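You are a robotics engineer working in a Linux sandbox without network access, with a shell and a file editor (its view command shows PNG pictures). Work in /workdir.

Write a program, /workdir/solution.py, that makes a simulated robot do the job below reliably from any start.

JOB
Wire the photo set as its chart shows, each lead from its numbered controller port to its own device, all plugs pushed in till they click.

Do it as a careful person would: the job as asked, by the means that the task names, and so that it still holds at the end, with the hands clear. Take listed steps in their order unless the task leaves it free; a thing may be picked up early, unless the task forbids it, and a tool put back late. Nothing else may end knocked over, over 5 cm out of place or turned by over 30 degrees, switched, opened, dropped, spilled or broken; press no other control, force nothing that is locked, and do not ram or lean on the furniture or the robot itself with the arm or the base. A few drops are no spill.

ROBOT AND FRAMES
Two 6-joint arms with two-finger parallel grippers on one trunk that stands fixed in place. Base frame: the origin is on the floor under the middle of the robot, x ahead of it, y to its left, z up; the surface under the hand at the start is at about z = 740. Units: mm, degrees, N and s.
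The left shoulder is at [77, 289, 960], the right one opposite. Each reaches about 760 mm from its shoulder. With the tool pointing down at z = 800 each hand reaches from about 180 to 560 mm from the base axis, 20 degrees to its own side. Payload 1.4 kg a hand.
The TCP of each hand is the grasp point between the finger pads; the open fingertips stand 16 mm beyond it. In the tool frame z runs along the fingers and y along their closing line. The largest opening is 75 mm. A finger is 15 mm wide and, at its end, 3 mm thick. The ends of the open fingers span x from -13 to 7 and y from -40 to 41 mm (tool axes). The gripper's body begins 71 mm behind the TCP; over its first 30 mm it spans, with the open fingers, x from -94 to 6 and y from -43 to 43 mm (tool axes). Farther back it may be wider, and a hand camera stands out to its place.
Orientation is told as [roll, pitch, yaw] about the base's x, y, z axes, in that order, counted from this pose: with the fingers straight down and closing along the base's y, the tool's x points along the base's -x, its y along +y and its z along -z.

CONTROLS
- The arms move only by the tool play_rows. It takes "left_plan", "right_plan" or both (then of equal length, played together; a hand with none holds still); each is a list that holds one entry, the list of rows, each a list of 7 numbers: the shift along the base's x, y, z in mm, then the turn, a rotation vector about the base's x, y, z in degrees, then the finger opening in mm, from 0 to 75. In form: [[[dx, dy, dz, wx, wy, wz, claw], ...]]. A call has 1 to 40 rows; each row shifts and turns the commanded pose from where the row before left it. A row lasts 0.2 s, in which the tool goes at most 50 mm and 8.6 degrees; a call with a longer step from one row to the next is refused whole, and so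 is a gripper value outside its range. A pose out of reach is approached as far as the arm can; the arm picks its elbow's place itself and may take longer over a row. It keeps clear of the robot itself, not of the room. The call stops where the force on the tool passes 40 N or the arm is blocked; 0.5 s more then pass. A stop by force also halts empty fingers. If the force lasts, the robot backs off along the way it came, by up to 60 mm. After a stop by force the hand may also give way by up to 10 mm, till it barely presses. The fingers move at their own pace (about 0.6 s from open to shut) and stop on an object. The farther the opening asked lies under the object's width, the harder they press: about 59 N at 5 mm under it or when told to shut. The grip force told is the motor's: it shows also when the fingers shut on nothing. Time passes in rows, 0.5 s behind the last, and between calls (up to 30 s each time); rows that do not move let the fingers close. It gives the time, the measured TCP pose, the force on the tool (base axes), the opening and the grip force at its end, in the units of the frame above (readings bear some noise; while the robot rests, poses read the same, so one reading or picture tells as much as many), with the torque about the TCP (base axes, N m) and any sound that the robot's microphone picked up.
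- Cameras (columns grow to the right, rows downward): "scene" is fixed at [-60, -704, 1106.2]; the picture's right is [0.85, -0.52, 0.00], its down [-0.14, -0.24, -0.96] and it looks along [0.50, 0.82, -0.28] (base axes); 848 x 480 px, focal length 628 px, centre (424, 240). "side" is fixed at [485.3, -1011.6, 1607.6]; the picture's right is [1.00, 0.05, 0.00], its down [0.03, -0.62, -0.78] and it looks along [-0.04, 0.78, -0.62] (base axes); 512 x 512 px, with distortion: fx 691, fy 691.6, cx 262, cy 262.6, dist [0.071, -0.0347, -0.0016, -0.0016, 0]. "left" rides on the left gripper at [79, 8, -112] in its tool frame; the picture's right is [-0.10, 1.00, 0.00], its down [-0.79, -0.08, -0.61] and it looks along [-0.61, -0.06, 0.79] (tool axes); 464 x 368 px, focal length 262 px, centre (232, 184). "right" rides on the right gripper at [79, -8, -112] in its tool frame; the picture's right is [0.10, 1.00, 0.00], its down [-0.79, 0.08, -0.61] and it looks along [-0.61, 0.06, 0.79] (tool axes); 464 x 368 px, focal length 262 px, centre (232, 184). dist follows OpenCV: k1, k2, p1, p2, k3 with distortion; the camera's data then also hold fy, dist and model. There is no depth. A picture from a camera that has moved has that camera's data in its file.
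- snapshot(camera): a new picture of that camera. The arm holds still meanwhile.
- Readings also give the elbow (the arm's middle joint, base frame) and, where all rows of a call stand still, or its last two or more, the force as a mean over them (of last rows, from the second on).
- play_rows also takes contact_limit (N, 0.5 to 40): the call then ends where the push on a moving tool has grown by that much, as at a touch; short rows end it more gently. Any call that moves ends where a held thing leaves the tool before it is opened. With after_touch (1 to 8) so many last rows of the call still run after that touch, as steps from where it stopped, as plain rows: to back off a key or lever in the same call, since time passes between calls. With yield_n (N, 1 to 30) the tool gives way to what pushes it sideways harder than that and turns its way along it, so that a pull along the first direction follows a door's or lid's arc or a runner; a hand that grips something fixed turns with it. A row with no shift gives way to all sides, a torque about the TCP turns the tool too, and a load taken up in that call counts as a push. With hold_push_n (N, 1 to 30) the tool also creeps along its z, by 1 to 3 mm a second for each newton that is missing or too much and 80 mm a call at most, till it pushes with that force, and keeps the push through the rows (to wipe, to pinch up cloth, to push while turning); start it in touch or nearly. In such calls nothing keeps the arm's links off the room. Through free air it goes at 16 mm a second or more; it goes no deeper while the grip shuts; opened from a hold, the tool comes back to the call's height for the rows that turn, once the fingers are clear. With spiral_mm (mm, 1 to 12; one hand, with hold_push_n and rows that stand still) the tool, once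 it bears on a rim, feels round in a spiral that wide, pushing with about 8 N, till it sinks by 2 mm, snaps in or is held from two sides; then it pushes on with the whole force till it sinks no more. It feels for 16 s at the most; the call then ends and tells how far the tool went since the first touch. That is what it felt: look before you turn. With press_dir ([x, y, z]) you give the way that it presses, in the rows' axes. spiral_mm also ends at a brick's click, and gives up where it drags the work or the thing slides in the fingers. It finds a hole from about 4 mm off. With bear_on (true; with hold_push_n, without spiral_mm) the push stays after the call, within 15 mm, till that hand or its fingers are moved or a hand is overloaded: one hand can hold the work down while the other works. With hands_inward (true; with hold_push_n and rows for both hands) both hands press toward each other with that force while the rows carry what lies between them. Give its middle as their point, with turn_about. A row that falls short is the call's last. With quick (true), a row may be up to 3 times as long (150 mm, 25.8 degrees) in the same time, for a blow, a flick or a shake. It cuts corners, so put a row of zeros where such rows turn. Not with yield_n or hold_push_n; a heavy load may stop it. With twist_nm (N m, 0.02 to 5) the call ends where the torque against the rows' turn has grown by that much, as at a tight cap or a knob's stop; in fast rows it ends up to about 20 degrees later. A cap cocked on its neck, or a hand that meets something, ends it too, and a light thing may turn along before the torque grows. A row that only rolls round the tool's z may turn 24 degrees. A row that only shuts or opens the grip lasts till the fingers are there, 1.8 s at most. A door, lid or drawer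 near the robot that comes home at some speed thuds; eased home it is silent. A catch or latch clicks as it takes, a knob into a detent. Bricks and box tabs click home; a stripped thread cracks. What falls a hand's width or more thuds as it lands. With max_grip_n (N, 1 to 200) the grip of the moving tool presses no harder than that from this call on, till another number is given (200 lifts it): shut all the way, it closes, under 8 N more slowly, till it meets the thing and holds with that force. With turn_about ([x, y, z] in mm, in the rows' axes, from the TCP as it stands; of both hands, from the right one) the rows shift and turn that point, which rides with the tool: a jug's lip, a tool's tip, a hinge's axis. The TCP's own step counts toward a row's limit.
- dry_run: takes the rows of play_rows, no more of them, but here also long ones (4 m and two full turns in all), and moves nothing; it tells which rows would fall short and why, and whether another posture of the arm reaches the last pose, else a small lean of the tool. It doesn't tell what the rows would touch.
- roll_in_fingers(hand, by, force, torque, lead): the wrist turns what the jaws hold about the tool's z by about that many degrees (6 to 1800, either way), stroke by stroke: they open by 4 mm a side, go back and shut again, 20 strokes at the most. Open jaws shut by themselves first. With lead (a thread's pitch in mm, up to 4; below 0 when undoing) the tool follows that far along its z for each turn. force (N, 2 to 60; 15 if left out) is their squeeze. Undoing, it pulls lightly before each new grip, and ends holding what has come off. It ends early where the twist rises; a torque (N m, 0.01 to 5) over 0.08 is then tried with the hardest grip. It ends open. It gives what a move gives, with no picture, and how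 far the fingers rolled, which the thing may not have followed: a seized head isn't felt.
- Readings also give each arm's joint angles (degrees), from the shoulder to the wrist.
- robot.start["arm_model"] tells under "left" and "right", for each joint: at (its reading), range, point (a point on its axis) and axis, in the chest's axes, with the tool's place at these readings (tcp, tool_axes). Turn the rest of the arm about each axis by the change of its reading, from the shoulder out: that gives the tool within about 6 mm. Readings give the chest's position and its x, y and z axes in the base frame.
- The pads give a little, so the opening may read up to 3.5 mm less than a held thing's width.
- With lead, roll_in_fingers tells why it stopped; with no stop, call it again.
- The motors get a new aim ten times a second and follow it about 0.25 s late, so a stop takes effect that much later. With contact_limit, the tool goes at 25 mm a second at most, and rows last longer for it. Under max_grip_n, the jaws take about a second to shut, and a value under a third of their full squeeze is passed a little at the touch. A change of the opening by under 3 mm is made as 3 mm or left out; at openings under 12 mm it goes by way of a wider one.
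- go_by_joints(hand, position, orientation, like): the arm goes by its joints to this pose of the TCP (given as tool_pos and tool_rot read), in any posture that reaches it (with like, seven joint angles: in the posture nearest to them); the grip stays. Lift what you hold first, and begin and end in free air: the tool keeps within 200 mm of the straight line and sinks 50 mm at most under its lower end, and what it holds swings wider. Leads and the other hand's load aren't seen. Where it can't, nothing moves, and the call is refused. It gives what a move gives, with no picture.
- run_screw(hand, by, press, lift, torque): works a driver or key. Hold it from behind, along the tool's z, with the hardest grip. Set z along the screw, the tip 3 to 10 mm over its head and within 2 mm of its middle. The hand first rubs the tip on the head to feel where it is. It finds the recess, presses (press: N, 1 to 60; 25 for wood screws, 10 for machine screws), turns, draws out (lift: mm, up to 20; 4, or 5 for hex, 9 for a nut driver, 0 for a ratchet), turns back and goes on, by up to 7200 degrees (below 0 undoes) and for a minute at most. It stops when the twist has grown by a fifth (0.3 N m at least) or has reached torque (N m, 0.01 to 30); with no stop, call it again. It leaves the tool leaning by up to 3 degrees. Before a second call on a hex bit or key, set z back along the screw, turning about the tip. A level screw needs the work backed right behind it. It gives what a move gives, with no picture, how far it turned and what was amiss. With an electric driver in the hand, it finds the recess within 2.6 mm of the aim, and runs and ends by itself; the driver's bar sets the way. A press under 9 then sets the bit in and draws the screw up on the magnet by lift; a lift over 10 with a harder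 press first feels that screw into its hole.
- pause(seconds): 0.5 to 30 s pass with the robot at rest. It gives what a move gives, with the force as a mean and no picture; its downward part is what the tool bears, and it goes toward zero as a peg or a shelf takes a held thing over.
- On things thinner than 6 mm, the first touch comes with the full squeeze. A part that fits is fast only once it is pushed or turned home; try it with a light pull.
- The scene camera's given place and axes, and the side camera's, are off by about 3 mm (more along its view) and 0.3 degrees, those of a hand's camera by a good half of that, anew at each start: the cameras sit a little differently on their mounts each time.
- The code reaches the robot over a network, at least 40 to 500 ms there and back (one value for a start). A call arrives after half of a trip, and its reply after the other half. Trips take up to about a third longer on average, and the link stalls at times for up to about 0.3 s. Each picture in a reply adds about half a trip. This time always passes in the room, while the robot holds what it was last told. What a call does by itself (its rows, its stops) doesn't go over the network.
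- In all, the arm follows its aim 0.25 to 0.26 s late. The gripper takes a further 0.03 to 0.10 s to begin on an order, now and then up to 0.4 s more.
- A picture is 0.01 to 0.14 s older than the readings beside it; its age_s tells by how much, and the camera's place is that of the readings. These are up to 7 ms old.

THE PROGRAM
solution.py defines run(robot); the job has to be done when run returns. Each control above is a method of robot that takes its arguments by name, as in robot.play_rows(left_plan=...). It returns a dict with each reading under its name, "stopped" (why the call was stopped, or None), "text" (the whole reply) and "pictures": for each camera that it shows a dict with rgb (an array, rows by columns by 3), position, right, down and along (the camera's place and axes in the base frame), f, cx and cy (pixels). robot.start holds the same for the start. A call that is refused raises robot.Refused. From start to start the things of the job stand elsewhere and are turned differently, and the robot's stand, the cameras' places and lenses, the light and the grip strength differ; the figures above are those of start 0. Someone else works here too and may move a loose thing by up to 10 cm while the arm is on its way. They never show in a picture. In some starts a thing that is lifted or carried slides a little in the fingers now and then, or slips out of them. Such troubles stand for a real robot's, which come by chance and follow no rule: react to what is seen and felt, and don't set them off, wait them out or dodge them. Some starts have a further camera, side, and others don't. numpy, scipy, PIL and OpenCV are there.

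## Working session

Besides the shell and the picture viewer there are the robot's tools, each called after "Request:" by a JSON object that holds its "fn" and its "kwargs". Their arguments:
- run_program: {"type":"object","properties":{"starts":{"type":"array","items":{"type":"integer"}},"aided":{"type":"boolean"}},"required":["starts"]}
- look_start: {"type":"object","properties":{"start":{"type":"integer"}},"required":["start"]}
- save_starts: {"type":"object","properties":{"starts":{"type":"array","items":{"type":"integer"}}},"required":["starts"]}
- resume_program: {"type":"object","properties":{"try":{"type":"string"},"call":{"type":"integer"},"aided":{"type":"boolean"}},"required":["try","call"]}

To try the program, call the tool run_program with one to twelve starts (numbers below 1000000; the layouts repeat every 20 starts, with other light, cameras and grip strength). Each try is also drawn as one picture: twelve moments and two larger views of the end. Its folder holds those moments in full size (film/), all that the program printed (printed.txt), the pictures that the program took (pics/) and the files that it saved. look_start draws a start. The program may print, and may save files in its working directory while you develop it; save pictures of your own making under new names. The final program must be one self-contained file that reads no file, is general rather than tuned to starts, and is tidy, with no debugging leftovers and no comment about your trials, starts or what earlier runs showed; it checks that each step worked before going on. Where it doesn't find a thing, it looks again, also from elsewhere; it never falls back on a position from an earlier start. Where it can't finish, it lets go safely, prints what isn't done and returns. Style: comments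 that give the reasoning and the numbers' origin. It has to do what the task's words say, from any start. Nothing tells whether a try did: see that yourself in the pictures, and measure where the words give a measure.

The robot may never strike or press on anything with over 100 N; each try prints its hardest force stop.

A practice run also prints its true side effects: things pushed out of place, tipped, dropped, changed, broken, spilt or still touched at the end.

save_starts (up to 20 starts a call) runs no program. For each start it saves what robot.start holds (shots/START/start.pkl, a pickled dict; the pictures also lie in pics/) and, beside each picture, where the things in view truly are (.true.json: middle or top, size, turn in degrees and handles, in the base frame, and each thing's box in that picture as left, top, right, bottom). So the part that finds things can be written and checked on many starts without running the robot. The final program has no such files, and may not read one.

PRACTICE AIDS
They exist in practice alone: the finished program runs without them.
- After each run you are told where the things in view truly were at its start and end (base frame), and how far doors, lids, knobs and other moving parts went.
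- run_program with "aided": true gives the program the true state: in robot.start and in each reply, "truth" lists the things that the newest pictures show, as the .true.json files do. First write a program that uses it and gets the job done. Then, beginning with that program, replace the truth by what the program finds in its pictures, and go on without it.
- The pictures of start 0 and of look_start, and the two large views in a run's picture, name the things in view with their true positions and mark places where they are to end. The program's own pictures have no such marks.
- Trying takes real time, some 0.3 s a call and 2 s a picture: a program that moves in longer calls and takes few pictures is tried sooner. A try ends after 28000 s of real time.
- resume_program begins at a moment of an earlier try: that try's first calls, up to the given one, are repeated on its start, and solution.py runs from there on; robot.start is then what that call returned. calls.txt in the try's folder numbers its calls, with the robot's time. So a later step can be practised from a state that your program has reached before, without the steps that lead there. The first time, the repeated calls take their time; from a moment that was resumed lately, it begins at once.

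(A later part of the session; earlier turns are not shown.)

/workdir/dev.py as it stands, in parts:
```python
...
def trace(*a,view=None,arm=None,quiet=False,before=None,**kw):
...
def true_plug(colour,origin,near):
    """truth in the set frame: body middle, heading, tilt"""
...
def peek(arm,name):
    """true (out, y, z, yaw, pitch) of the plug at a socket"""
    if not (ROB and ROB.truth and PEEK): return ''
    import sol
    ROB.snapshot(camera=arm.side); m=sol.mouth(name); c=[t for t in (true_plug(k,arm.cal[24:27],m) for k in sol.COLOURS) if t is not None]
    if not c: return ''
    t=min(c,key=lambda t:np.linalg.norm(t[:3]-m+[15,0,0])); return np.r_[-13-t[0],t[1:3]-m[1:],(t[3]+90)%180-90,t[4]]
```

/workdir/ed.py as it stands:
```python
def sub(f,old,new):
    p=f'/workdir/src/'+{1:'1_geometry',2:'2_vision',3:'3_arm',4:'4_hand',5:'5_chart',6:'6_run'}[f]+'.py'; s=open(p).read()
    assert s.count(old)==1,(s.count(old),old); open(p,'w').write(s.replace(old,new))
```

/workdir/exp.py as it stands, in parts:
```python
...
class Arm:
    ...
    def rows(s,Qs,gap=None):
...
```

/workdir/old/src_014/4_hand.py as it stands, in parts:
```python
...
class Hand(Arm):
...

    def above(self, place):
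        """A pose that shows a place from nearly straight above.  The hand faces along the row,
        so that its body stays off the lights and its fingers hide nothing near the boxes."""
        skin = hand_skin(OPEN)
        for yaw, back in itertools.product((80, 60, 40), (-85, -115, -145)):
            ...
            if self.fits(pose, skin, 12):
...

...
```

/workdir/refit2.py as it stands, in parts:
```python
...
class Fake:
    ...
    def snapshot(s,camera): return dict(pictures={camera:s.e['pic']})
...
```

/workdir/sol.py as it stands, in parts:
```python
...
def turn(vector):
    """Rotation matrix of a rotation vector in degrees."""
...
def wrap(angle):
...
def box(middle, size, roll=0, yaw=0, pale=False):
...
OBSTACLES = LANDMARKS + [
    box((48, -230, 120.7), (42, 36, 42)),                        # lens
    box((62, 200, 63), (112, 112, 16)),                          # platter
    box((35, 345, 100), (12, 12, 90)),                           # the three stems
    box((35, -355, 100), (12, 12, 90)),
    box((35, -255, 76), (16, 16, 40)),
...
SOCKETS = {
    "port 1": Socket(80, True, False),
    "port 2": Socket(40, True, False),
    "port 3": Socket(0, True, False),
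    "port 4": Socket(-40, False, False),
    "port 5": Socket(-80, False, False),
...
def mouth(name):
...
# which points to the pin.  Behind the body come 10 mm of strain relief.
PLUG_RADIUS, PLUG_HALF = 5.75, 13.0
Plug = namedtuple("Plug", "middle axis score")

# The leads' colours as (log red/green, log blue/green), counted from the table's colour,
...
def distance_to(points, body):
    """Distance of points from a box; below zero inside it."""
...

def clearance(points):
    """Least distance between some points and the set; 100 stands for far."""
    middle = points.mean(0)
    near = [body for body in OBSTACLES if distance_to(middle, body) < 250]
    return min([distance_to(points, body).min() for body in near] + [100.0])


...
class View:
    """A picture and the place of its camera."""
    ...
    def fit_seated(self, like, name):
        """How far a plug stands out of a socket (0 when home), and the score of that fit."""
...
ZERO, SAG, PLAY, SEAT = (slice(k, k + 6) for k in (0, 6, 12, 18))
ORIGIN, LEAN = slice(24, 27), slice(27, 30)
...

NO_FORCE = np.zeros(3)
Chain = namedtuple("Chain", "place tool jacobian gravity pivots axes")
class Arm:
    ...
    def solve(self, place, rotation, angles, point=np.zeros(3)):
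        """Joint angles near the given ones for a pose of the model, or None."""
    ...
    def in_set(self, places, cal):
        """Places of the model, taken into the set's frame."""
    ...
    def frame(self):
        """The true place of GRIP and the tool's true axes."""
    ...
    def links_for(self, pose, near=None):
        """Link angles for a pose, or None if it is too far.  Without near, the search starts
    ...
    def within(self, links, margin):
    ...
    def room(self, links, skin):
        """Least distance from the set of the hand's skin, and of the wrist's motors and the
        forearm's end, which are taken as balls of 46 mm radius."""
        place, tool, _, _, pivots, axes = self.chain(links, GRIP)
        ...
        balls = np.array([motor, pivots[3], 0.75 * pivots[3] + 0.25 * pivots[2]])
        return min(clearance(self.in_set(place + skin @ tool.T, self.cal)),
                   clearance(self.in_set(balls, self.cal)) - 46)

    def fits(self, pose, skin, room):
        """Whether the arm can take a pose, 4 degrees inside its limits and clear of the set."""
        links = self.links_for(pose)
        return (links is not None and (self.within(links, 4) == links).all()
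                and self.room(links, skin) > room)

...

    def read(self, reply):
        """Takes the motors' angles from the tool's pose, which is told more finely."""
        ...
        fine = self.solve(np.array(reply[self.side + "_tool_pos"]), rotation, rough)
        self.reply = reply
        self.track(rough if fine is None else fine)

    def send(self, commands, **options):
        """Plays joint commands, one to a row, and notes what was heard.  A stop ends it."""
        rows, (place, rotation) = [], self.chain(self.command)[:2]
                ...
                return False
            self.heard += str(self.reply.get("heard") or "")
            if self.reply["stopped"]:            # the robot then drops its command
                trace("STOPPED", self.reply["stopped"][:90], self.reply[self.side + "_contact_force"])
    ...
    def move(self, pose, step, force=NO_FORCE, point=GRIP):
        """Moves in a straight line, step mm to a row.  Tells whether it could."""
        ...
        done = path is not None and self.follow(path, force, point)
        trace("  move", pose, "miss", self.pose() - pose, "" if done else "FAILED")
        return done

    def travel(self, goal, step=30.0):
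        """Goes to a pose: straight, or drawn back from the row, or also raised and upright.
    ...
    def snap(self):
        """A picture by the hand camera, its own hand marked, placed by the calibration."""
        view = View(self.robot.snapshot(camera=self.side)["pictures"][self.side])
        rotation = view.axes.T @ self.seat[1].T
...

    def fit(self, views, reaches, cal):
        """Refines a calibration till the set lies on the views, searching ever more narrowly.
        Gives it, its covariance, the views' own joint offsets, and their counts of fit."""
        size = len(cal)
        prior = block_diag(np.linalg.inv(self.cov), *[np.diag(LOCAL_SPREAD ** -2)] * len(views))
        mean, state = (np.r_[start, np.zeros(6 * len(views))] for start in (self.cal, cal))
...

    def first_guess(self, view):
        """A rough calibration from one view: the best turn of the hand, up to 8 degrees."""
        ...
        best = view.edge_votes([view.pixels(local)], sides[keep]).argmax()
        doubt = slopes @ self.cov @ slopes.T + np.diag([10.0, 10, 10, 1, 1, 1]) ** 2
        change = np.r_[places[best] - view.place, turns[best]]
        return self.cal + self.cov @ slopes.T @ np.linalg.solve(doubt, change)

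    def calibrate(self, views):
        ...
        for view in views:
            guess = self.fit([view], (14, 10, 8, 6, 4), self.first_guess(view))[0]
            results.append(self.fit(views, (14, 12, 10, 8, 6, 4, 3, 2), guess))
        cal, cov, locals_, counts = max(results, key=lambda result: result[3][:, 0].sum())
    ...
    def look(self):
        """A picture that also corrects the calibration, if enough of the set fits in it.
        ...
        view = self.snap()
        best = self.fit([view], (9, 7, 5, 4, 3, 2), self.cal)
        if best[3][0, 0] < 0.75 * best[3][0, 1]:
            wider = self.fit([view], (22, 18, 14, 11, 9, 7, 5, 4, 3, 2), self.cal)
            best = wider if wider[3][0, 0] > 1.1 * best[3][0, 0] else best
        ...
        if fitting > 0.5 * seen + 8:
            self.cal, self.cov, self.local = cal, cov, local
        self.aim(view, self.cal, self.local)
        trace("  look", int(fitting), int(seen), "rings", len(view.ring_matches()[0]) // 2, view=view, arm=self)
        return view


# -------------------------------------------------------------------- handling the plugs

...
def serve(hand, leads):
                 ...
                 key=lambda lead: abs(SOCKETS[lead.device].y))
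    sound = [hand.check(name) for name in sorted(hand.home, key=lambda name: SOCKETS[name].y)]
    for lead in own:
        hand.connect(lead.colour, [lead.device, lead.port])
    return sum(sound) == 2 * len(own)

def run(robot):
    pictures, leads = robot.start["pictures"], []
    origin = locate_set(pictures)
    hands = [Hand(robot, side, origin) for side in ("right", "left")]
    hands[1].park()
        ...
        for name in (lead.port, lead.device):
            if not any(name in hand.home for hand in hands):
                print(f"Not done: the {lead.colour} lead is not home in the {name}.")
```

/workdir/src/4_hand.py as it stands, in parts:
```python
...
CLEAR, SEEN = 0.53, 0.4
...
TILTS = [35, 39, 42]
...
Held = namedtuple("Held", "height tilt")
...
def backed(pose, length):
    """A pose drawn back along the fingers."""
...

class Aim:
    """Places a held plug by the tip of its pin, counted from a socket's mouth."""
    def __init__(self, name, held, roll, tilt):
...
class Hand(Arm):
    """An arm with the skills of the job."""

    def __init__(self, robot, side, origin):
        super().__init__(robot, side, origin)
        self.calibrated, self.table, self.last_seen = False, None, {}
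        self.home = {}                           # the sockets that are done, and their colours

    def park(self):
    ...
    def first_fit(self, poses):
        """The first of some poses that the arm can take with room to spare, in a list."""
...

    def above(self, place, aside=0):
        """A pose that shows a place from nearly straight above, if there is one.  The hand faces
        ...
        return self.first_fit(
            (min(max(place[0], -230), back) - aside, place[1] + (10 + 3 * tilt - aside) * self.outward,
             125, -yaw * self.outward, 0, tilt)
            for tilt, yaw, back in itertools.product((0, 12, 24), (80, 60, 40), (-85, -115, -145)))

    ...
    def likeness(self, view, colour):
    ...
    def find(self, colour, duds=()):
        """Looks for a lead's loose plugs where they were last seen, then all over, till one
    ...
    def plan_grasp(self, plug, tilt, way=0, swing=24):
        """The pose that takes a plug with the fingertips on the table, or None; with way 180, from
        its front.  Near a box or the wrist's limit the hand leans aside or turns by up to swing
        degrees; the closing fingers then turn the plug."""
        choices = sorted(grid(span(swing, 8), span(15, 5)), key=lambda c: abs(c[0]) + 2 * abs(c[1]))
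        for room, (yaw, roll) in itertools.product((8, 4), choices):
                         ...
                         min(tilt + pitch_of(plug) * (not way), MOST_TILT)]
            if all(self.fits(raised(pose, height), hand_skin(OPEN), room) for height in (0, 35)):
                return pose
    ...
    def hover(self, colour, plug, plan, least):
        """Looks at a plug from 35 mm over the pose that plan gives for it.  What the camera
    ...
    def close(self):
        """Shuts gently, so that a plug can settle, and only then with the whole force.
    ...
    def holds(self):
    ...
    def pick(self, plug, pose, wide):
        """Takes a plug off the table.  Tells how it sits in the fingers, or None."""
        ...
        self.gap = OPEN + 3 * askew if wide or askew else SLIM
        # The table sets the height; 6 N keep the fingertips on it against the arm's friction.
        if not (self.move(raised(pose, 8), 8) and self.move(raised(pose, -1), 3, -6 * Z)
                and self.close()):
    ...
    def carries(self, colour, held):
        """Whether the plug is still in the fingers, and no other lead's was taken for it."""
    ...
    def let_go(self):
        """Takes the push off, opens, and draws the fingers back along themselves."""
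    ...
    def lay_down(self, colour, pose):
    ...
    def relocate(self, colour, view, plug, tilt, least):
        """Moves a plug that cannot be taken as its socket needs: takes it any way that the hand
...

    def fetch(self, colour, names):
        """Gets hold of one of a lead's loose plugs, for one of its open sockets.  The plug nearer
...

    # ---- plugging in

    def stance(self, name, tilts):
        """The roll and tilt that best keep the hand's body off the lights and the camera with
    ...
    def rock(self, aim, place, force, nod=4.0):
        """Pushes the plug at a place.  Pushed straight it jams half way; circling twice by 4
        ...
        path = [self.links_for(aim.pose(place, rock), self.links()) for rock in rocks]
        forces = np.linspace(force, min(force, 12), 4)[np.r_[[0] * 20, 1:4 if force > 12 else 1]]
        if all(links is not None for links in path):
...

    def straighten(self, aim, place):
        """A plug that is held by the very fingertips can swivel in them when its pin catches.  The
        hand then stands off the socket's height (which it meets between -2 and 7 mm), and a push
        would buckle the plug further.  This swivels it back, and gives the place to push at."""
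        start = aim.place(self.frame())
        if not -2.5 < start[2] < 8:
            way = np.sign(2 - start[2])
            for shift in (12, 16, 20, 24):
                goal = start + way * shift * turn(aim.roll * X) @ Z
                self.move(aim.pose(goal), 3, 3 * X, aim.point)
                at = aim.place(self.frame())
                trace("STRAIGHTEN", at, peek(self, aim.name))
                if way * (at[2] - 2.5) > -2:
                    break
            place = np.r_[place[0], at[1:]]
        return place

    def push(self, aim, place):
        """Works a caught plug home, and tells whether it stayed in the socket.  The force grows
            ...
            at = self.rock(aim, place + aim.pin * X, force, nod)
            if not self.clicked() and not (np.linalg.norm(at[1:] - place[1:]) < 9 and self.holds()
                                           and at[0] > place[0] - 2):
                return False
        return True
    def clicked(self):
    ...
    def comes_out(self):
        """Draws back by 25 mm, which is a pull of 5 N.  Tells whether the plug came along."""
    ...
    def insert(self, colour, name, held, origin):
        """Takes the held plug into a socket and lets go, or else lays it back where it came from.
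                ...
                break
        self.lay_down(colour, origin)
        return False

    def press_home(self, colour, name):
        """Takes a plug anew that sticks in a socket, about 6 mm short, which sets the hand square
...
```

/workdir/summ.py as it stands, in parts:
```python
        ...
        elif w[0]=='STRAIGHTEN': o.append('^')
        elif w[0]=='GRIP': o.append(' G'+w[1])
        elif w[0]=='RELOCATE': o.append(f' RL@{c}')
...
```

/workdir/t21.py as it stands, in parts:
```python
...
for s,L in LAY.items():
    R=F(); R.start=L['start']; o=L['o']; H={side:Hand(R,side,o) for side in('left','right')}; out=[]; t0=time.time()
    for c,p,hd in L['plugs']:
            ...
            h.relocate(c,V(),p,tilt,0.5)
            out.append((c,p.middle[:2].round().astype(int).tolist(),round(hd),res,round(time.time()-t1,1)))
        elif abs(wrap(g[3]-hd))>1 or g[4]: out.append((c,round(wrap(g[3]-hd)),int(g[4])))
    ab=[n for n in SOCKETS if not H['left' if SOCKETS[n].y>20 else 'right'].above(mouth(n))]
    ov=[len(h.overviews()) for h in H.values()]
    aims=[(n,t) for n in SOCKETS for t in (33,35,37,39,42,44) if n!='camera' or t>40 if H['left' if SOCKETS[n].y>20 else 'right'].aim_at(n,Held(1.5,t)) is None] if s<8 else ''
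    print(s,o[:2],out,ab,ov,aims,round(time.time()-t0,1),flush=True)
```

```bash
cd /workdir && python - <<'EOF'
from ed import sub
# ---- seated plugs as obstacles
sub(1,'''PLUG_RADIUS, PLUG_HALF = 5.75, 13.0
''','''PLUG_RADIUS, PLUG_HALF = 5.75, 13.0
SEATED = {name: box(mouth(name) - 20 * X, (40, 12, 12)) for name in SOCKETS}
''')
sub(1,'''def clearance(points):
    """Least distance between some points and the set; 100 stands for far."""
    middle = points.mean(0)
    near = [body for body in OBSTACLES if distance_to(middle, body) < 250]''','''def clearance(points, bodies):
    """Least distance between some points and some boxes; 100 stands for far."""
    middle = points.mean(0)
    near = [body for body in bodies if distance_to(middle, body) < 250]''')
sub(3,'''    def __init__(self, robot, side, origin):
        self.robot, self.side, self.reply = robot, side, robot.start
''','''    def __init__(self, robot, side, origin, home):
        self.robot, self.side, self.reply = robot, side, robot.start
        self.home = home                 # the sockets that are done, and their plugs' colours
''')
sub(3,'''        """Least distance from the set of the hand's skin, and of the wrist's motors and the
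        forearm's end, which are taken as balls of 46 mm radius."""''','''        """Least distance from the set and its plugs of the hand's skin, and of the wrist's motors
        and the forearm's end, which are taken as balls of 46 mm radius."""''')
sub(3,'''        return min(clearance(self.in_set(place + skin @ tool.T, self.cal)),
                   clearance(self.in_set(balls, self.cal)) - 46)''','''        bodies = OBSTACLES + [SEATED[name] for name in self.home]
        return min(clearance(self.in_set(place + skin @ tool.T, self.cal), bodies),
                   clearance(self.in_set(balls, self.cal), OBSTACLES) - 46)''')
sub(3,'''        """Whether the arm can take a pose, 4 degrees inside its limits and clear of the set."""
        links = self.links_for(pose)
        return (links is not None and (self.within(links, 4) == links).all()
''','''        """Whether the arm can take a pose clear of the set, 4 degrees inside its limits, and with
        its elbow bent; nearly stretched, it does not follow its rows."""
        links = self.links_for(pose)
        return (links is not None and (self.within(links, 4) == links).all() and links[2] > 32
''')
sub(3,'''        trace("  move", pose, "miss", self.pose() - pose, "" if done else "FAILED")
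''','''        self.in_doubt |= not force.any() and np.linalg.norm(self.pose()[:3] - pose[:3]) > 10
        trace("  move", pose, "miss", self.pose() - pose, "" if done else "FAILED")
''')
# ---- sounds from every reply
sub(3,'''        self.reply = reply
        self.track''','''        self.reply = reply
        self.listen(reply)
        self.track''')
sub(3,'''            self.heard += str(self.reply.get("heard") or "")
''','')
sub(3,'''"""Plays joint commands, one to a row, and notes what was heard.  A stop ends it."""''','''"""Plays joint commands, one to a row.  A stop ends it."""''')
sub(3,'''    def read(self, reply):''','''    def listen(self, reply):
        self.heard += str(reply.get("heard") or "")
        return reply

    def read(self, reply):''')
sub(3,'''        self.reply = reply
        self.listen(reply)
''','''        self.reply = self.listen(reply)
''')
sub(3,'''View(self.robot.snapshot(camera=self.side)["pictures"][self.side])''','''View(self.listen(self.robot.snapshot(camera=self.side))["pictures"][self.side])''')
# ---- wide third stage of a look
sub(3,'''    def fit(self, views, reaches, cal):
        """Refines a calibration till the set lies on the views, searching ever more narrowly.
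        Gives it, its covariance, the views' own joint offsets, and their counts of fit."""
        size = len(cal)
        prior = block_diag(np.linalg.inv(self.cov),''','''    def fit(self, views, reaches, cal, cov):
        """Refines a calibration till the set lies on the views, searching ever more narrowly;
        cov tells how far it may stray from the present one.  Gives it, its covariance, the
        views' own joint offsets, and their counts of fit."""
        size = len(cal)
        prior = block_diag(np.linalg.inv(cov),''')
sub(3,'''    def first_guess(self, view):''','''    def first_guess(self, view, cov):''')
sub(3,'''        doubt = slopes @ self.cov @ slopes.T''','''        doubt = slopes @ cov @ slopes.T''')
sub(3,'''self.cal + self.cov @ slopes.T @ np.linalg.solve(doubt, change)''','''self.cal + cov @ slopes.T @ np.linalg.solve(doubt, change)''')
sub(3,'''            guess = self.fit([view], (14, 10, 8, 6, 4), self.first_guess(view))[0]
            results.append(self.fit(views, (14, 12, 10, 8, 6, 4, 3, 2), guess))''','''            guess = self.fit([view], WIDE[:-2], self.first_guess(view, self.cov), self.cov)[0]
            results.append(self.fit(views, WIDE, guess, self.cov))''')
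sub(3,'''NO_FORCE = np.zeros(3)''','''# Now and then a joint stands a few degrees off in one posture; this is allowed for at need.
LOOSE = np.diag(np.r_[[2.0] * 6, [0.001] * 24] ** 2)
# Search widths in pixels, step by step, for laying the set's outline on a picture.
NARROW, WIDE, WIDEST = (9, 7, 5, 4, 3, 2), (14, 12, 10, 8, 6, 4, 3, 2), (22, 18, 14, 11, 9, 7, 5, 4, 3, 2)

NO_FORCE = np.zeros(3)''')
sub(3,'''        best = self.fit([view], (9, 7, 5, 4, 3, 2), self.cal)''','''        best = self.fit([view], NARROW, self.cal, self.cov)''')
sub(3,'''            wider = self.fit([view], (22, 18, 14, 11, 9, 7, 5, 4, 3, 2), self.cal)''','''            wider = self.fit([view], WIDEST, self.cal, self.cov)''')
sub(3,'''            self.cal, self.cov, self.local = cal, cov, local
        self.aim''','''            self.cal, self.cov, self.local = cal, cov, local
        elif seen > 60:
            cal, _, (local,), ((fitting, seen),) = self.fit([view], WIDE, self.first_guess(view, LOOSE), LOOSE)
            trace("LOOSE", fitting, seen, (cal - self.cal)[ZERO])
            if fitting > 0.5 * seen + 8:
                self.local = local + (cal - self.cal)[ZERO]
        self.aim''')
# ---- hand
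sub(4,'''    def __init__(self, robot, side, origin):
        super().__init__(robot, side, origin)
        self.calibrated, self.table, self.last_seen = False, None, {}
        self.home = {}                           # the sockets that are done, and their colours
''','''    def __init__(self, *arguments):
        super().__init__(*arguments)
        self.calibrated, self.table, self.last_seen = False, None, {}
''')
sub(4,'''    def above(self, place, aside=0):''','''    def above(self, place):''')
sub(4,'''            (min(max(place[0], -230), back) - aside, place[1] + (10 + 3 * tilt - aside) * self.outward,
             125, -yaw * self.outward, 0, tilt)
            for tilt, yaw, back in itertools.product((0, 12, 24), (80, 60, 40), (-85, -115, -145)))''','''            (np.clip(place[0], -230, back), place[1] + (10 + 3 * tilt) * self.outward, 125,
             -yaw * self.outward, 0, tilt)
            for back, yaw, tilt in itertools.product((-85, -115, -145), (80, 60, 40), (0, 12, 24)))''')
sub(4,'''        degrees; the closing fingers then turn the plug."""
        choices''','''        degrees; the closing fingers then turn the plug.  One that lies beneath a finished plug
        is left alone: lifted, it would wind its cable round that."""
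        body = plug.middle + np.outer(np.arange(-23, 14, 6), plug.axis)
        if any(((body[:, 0] > -45) & (np.abs(body[:, 1] - SOCKETS[name].y) < 10)).any()
               for name in self.home):
            return None
        choices''')
sub(4,"for height in (0, 35)):","for height in (0, 50)):")
sub(4,"# The table sets the height; 6 N keep","# The table sets the height; 4.5 N keep")
sub(4,"3, -6 * Z)","3, -4.5 * Z)")
s=open('src/4_hand.py').read()
a=s.index('    def fetch(self, colour, names):'); b=s.index('    # ---- plugging in')
s=s[:a]+'''    def pairings(self, plugs, names):
        """The ways to go on, as (plug, socket, tilt), the best first.  A lead's first plug goes to
        the farther socket, or it would swing the second one in beneath itself.  The plug nearer
        to the boxes is rather for the device (named first), so that the cable does not cross."""
        plugs = sorted(plugs[:len(names)], key=lambda plug: -plug.middle[0])
        middle = np.mean([plug.middle for plug in plugs], 0)
        name = max(names, key=lambda name: abs(SOCKETS[name].y - middle[1]))
        tilt = self.stance(name, TILTS)[1]
        return [(plug, name, tilt) for plug in (plugs if name == names[0] else plugs[::-1])]

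    def fetch(self, colour, names):
        """Gets hold of one of a lead's loose plugs, for one of its open sockets.  Gives the socket,
        the hold, and the pose where the plug lay; or None."""
        duds, misses = [], 0
        for attempt in range(9):
            view, plugs = self.find(colour, duds) if misses < 2 * len(names) + 1 else (None, [])
            if not plugs:
                break
            options = self.pairings(plugs, names)
            ready = [option for option in options if self.plan_grasp(option[0], option[2]) is not None]
            plug, name, tilt = (ready or options)[misses // 2 % len(ready or options)]
            self.last_seen[colour] = np.mean([option[0].middle for option in options], 0)
            least, plan = CLEAR if attempt < 2 else SEEN, functools.partial(self.plan_grasp, tilt=tilt)
            seen = self.hover(colour, plug, plan, least)
            if seen is None:                     # moved, hidden, or no plug at all
                duds += [plug.middle] * (attempt >= 2)
            elif (pose := plan(seen)) is None:
                misses += not self.relocate(colour, view, seen, tilt, least)
            else:
                held = self.pick(seen, pose, misses % 2)
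                if held is not None and self.carries(colour, held):
                    return name, held, pose
                if held is not None:
                    self.lay_down(colour, pose)
                misses += 1
        return None

'''+s[b:]
a=s.index('    def straighten(self'); b=s.index('    def push(self')
s=s[:a]+'''    def straighten(self, aim, place):
        """A plug that is held by the very fingertips can swivel in them when its pin catches.  The
        hand then stands too low (a straight plug leaves it above -3 mm), and a push would buckle
        the plug further.  This swivels it back, and gives the place to push at."""
        start = aim.place(self.frame())
        if start[2] > -4.5:
            return place
        for rise in (12, 17, 22):
            self.move(aim.pose(start + rise * turn(aim.roll * X) @ Z), 3, 7 * X, aim.point)
            at = aim.place(self.frame())
            trace("STRAIGHTEN", at, peek(self, aim.name))
            if at[2] > -1:
                break
        return np.r_[place[0], at[1:]]

'''+s[b:]
a=s.index('    def press_home(self')
s=s[:a]+'''    def regrip(self, name, out):
        """Takes hold of a plug that sits in a socket, so many mm short of home.  The fingers reach
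        4 mm lower than off the table, in case it droops.  Gives the aim, or None."""
        roll, tilt, _ = self.stance(name, TILTS)
        aim, self.heard = Aim(name, Held(4, tilt), roll, tilt), ""
        pose = aim.pose([aim.pin - out, 0, 0])
        if self.travel(backed(pose, 35)):
            self.look()
            if self.move(backed(pose, 10), 8) and self.move(pose, 3) and self.close():
                return aim
            self.let_go()
        return None

    def press_home(self, colour, name):
        """Takes a plug anew that may have stuck half way (6 mm short), which sets the hand square
        to it, and pushes it on.  Without a click it is tried by a light pull, and laid down if it
        comes.  Tells whether it is fast."""
        aim = self.regrip(name, 6)
        if aim is None:
            return False
        self.push(aim, aim.place(self.frame()) - (aim.pin - 6) * X)
        if self.clicked() or not self.comes_out():
            self.let_go()
            return True
        self.lay_down(colour, spare_place(name))
        return False

    def unplug(self, name):
        """Pulls a plug out again, and gives its hold or None.  A level pull would make the arm dip
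        by 2.5 mm per N as the plug comes, so it is aimed upward by nearly as much."""
        aim = self.regrip(name, 0)
        if aim is None:
            return None
        start = aim.place(self.frame())
        for force in (6, 11, 16, 20, 24):
            if self.rock(aim, start + [-5, 0, 2 * force], -force)[0] < start[0] - 25:
                self.strain = np.zeros(6)
                del self.home[name]
                return Held(4, aim.tilt)
        self.let_go()
        return None

    def start_over(self, lead):
        """For a lead whose second plug cannot be had where it is: pulls the first one out and lifts
        it till the lead hangs free, beyond its device.  On the way down to the port, the lead is
        then laid out over the open table.  Gives what fetch gives."""
        held = self.unplug(lead.port if lead.port in self.home else lead.device)
        if held is None:
            return None
        # A lead is 250 to 300 mm longer than its sockets are apart.
        length = abs(SOCKETS[lead.device].y - SOCKETS[lead.port].y) + 300
        place = np.array([-100, SOCKETS[lead.port].y + 0.6 * length * self.outward, 0])
        for pose in self.first_fit(np.r_[place[:2], length * share, 0, 0, tilt]
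                                   for share in (1, 0.8) for tilt in (35, 50, 65, 80, 95)):
            self.travel(pose)
        self.last_seen[lead.colour] = place - 40 * X
        trace("HUNG", self.pose())
        return lead.port, held, spare_place(lead.port)

    def connect(self, lead):
        """Plugs a lead into those of its sockets that are still open."""
        failures = 0
        for _ in range(7):
            names = [name for name in (lead.device, lead.port) if name not in self.home]
            if not names:
                return
            taken = self.fetch(lead.colour, names) if failures < 3 or len(names) == 2 else None
            if taken is None and len(names) == 1:
                taken, failures = self.start_over(lead), 0
            if taken is None:
                return
            name = taken[0]
            if self.insert(lead.colour, *taken) and (self.clicked() or self.press_home(lead.colour, name)):
                self.home[name] = lead.colour
            failures = 0 if name in self.home else failures + 1
            trace("RESULT", lead.colour, name, name in self.home)

    def check(self, name):
        """Looks whether a plug is still home, from two places if need be, and mends or notes what
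        is amiss.  Home ones measure up to 2.5 mm out, stuck ones 6.  A plug that cables or glare
        hide is trusted, unless it turns up on the table.  Tells whether all was well."""
        colour, fits = self.home[name], []
        for pose in self.above(mouth(name)) + self.above(mouth(name) - 35 * self.outward * Y):
            if self.travel(pose):
                view = self.look()
                fits.append(view.fit_seated(self.likeness(view, colour), name))
                trace("SEATED", colour, name, *fits[-1], true_plug(colour, self.cal[ORIGIN], mouth(name)), seated=(colour, name))
                if fits[-1][0] < 3.5 and fits[-1][1] > SEEN:
                    return True
        if any(score > CLEAR for _, score in fits):
            if not self.press_home(colour, name):
                del self.home[name]
            return False
        loose = sum(plug.score > CLEAR for plug in self.find(colour)[1])
        if loose + list(self.home.values()).count(colour) > 2:
            del self.home[name]
            return False
        return True


'''
open('src/4_hand.py','w').write(s)
sub(4,'''class Aim:''','''def spare_place(name):
    """A pose for laying a plug down, well before a socket."""
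    return np.array([-100, SOCKETS[name].y, PLUG_RADIUS, 0, 0, TILTS[0]])


class Aim:''')
sub(4,"forces = np.linspace(force, min(force, 12), 4)[np.r_[[0] * 20, 1:4 if force > 12 else 1]]","forces = [force] * 20 + list(np.linspace(force, 12 * np.sign(force), 4)[1:]) * (abs(force) > 12)")
sub(4,'''            if not self.clicked() and not (np.linalg.norm(at[1:] - place[1:]) < 9 and self.holds()
                                           and at[0] > place[0] - 2):
                return False''','''            # Under 12 N a pin that is in seems at least 2 mm deep, one on the bare face does not.
            inside = at[0] > place[0] + 1 and np.linalg.norm(at[1:] - place[1:]) < 9
            if not (self.clicked() or (inside and self.holds())):
                return False''')
sub(4,'''        self.lay_down(colour, origin)
        return False''','''        self.lay_down(colour, np.r_[min(origin[0], -85), origin[1:4], 0, origin[5]])
        return False''')
sub(6,'''    sound = [hand.check(name) for name in sorted(hand.home, key=lambda name: SOCKETS[name].y)]
    for lead in own:
        hand.connect(lead.colour, [lead.device, lead.port])
''','''    names = sorted((name for lead in own for name in lead[1:]), key=lambda name: SOCKETS[name].y)
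    sound = [name in hand.home and hand.check(name) for name in names]
    for lead in own:
        hand.connect(lead)
''')
sub(6,"    return sum(sound) == 2 * len(own)","    return all(sound)")
sub(6,'''    pictures, leads = robot.start["pictures"], []''','''    pictures, leads, home = robot.start["pictures"], [], {}''')
sub(6,"Hand(robot, side, origin)","Hand(robot, side, origin, home)")
sub(6,"if not any(name in hand.home for hand in hands):","if name not in home:")
s=open('dev.py').read()
s=s.replace("    ROB.snapshot(camera=arm.side); m=","    r=arm.listen(ROB.snapshot(camera=arm.side))\n    if r.get('heard'): trace('HEARD in snapshot',r['heard'])\n    m=")
open('dev.py','w').write(s)
s=open('summ.py').read()
s=s.replace("        elif w[0]=='GRIP'","        elif w[0] in('HEARD','HUNG','LOOSE'): o.append(f' {w[0]}@{c} ')\n        elif w[0]=='GRIP'"); open('summ.py','w').write(s)
s=open('t21.py').read().replace("Hand(R,side,o)","Hand(R,side,o,{})").replace("elif abs(wrap(g[3]-hd))>1 or g[4]","elif abs(g[4])>10").replace("(c,p.middle[:2].round().astype(int).tolist(),round(hd),res,round(time.time()-t1,1))","(c,p.middle[:2].round().astype(int).tolist(),round(hd),len(res))").replace("ab=[n for n in SOCKETS if not H['left' if SOCKETS[n].y>20 else 'right'].above(mouth(n))]","ab=[(n[0]+n[-1],p and p[0][[0,3,5]].astype(int).tolist()) for n in SOCKETS if not (p:=H['left' if SOCKETS[n].y>20 else 'right'].above(mouth(n))) or p[0][0]<-90]").replace("print(s,o[:2],out,ab,ov,aims,round(time.time()-t0,1),","print(s,str([out,ab,ov,aims]).replace(' ','').replace(\"'\",''),")
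open('t21.py','w').write(s)
EOF
python build.py "dev.PEEK=True"; python t21.py 2>&1 | grep -v RELOCATE
```

```text
0 [[],[],[3,3],[]]
1 [[(white,-24,-15),(white,[-34,-239],106,2)],[],[3,3],[]]
2 [[(white,-16,-15)],[],[3,3],[]]
3 [[(white,[-78,-292],129,2),(white,[-45,-266],129,2)],[],[3,3],[]]
4 [[(yellow,16,15),(yellow,[-34,270],-98,2)],[],[3,3],[]]
5 [[(white,-24,-15),(white,[-38,-238],115,2)],[],[3,3],[]]
6 [[(white,-24,-15)],[],[3,3],[]]
7 [[],[],[3,3],[]]
8 [[(white,-24,-15),(white,[-36,-198],124,2)],[],[3,3],]
9 [[(green,[-43,157],83,0)],[],[3,3],]
10 [[(yellow,16,15),(yellow,[-51,248],-112,2)],[],[3,3],]
11 [[(yellow,8,15)],[],[2,3],]
12 [[],[],[3,3],]
13 [[(yellow,24,15),(yellow,[-34,255],-107,2),(white,[-67,-305],120,2),(white,[-31,-284],120,2)],[],[3,3],]
14 [[(white,-24,-15)],[],[3,3],]
15 [[(white,-8,-15),(white,[-27,-294],86,2)],[],[3,3],]
16 [[(white,-24,-15)],[],[3,3],]
17 [[],[],[3,3],]
18 [[(white,-24,-15)],[],[2,3],]
19 [[(green,-24,-15)],[],[3,3],]
```

```bash
cd /workdir; ls; wc -l src/*
```

```text
__pycache__
an1.py
an10.py
an2.py
an3.py
an4.py
an5.py
an6.py
an7.py
an8.py
an9.py
armk.py
ba.py
ba11.pkl
ba12.pkl
ba3.pkl
ba6.pkl
build.py
cal1.py
ch.py
ch2.py
ch3.py
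ch4.py
charts.pkl
cl.py
cr.py
crop.py
dev.py
dp.py
dr.py
ed.py
edge.py
exp.py
geo.py
grip6.pkl
held.py
hs.py
kin.py
lay.pkl
lays.pkl
lays.py
lib.py
mont.py
o.sh
old
pf.py
pf2.py
pics
pk.py
plot.py
prep.py
ps.py
pv.py
refit.py
refit2.py
runs
se.py
sh.sh
shots
show.py
sol.py
solution.py
src
start0
summ.py
sw.py
sw2.py
t1.py
t10.py
t11.py
t12.py
t13.py
t14.pkl
t14.py
t15.pkl
t15.py
t16.py
t17.py
t18.py
t19.py
t2.py
t20.py
t21.py
t22.py
t23.py
t24.py
t25.py
t26.py
t3.out
t3.pkl
t3.py
t4.py
t5.py
t6.py
t7.py
t8.py
t9.pkl
t9.py
view
views.pkl
vv.py
  225 src/1_geometry.py
  281 src/2_vision.py
  391 src/3_arm.py
  536 src/4_hand.py
  107 src/5_chart.py
   40 src/6_run.py
 1580 total
```

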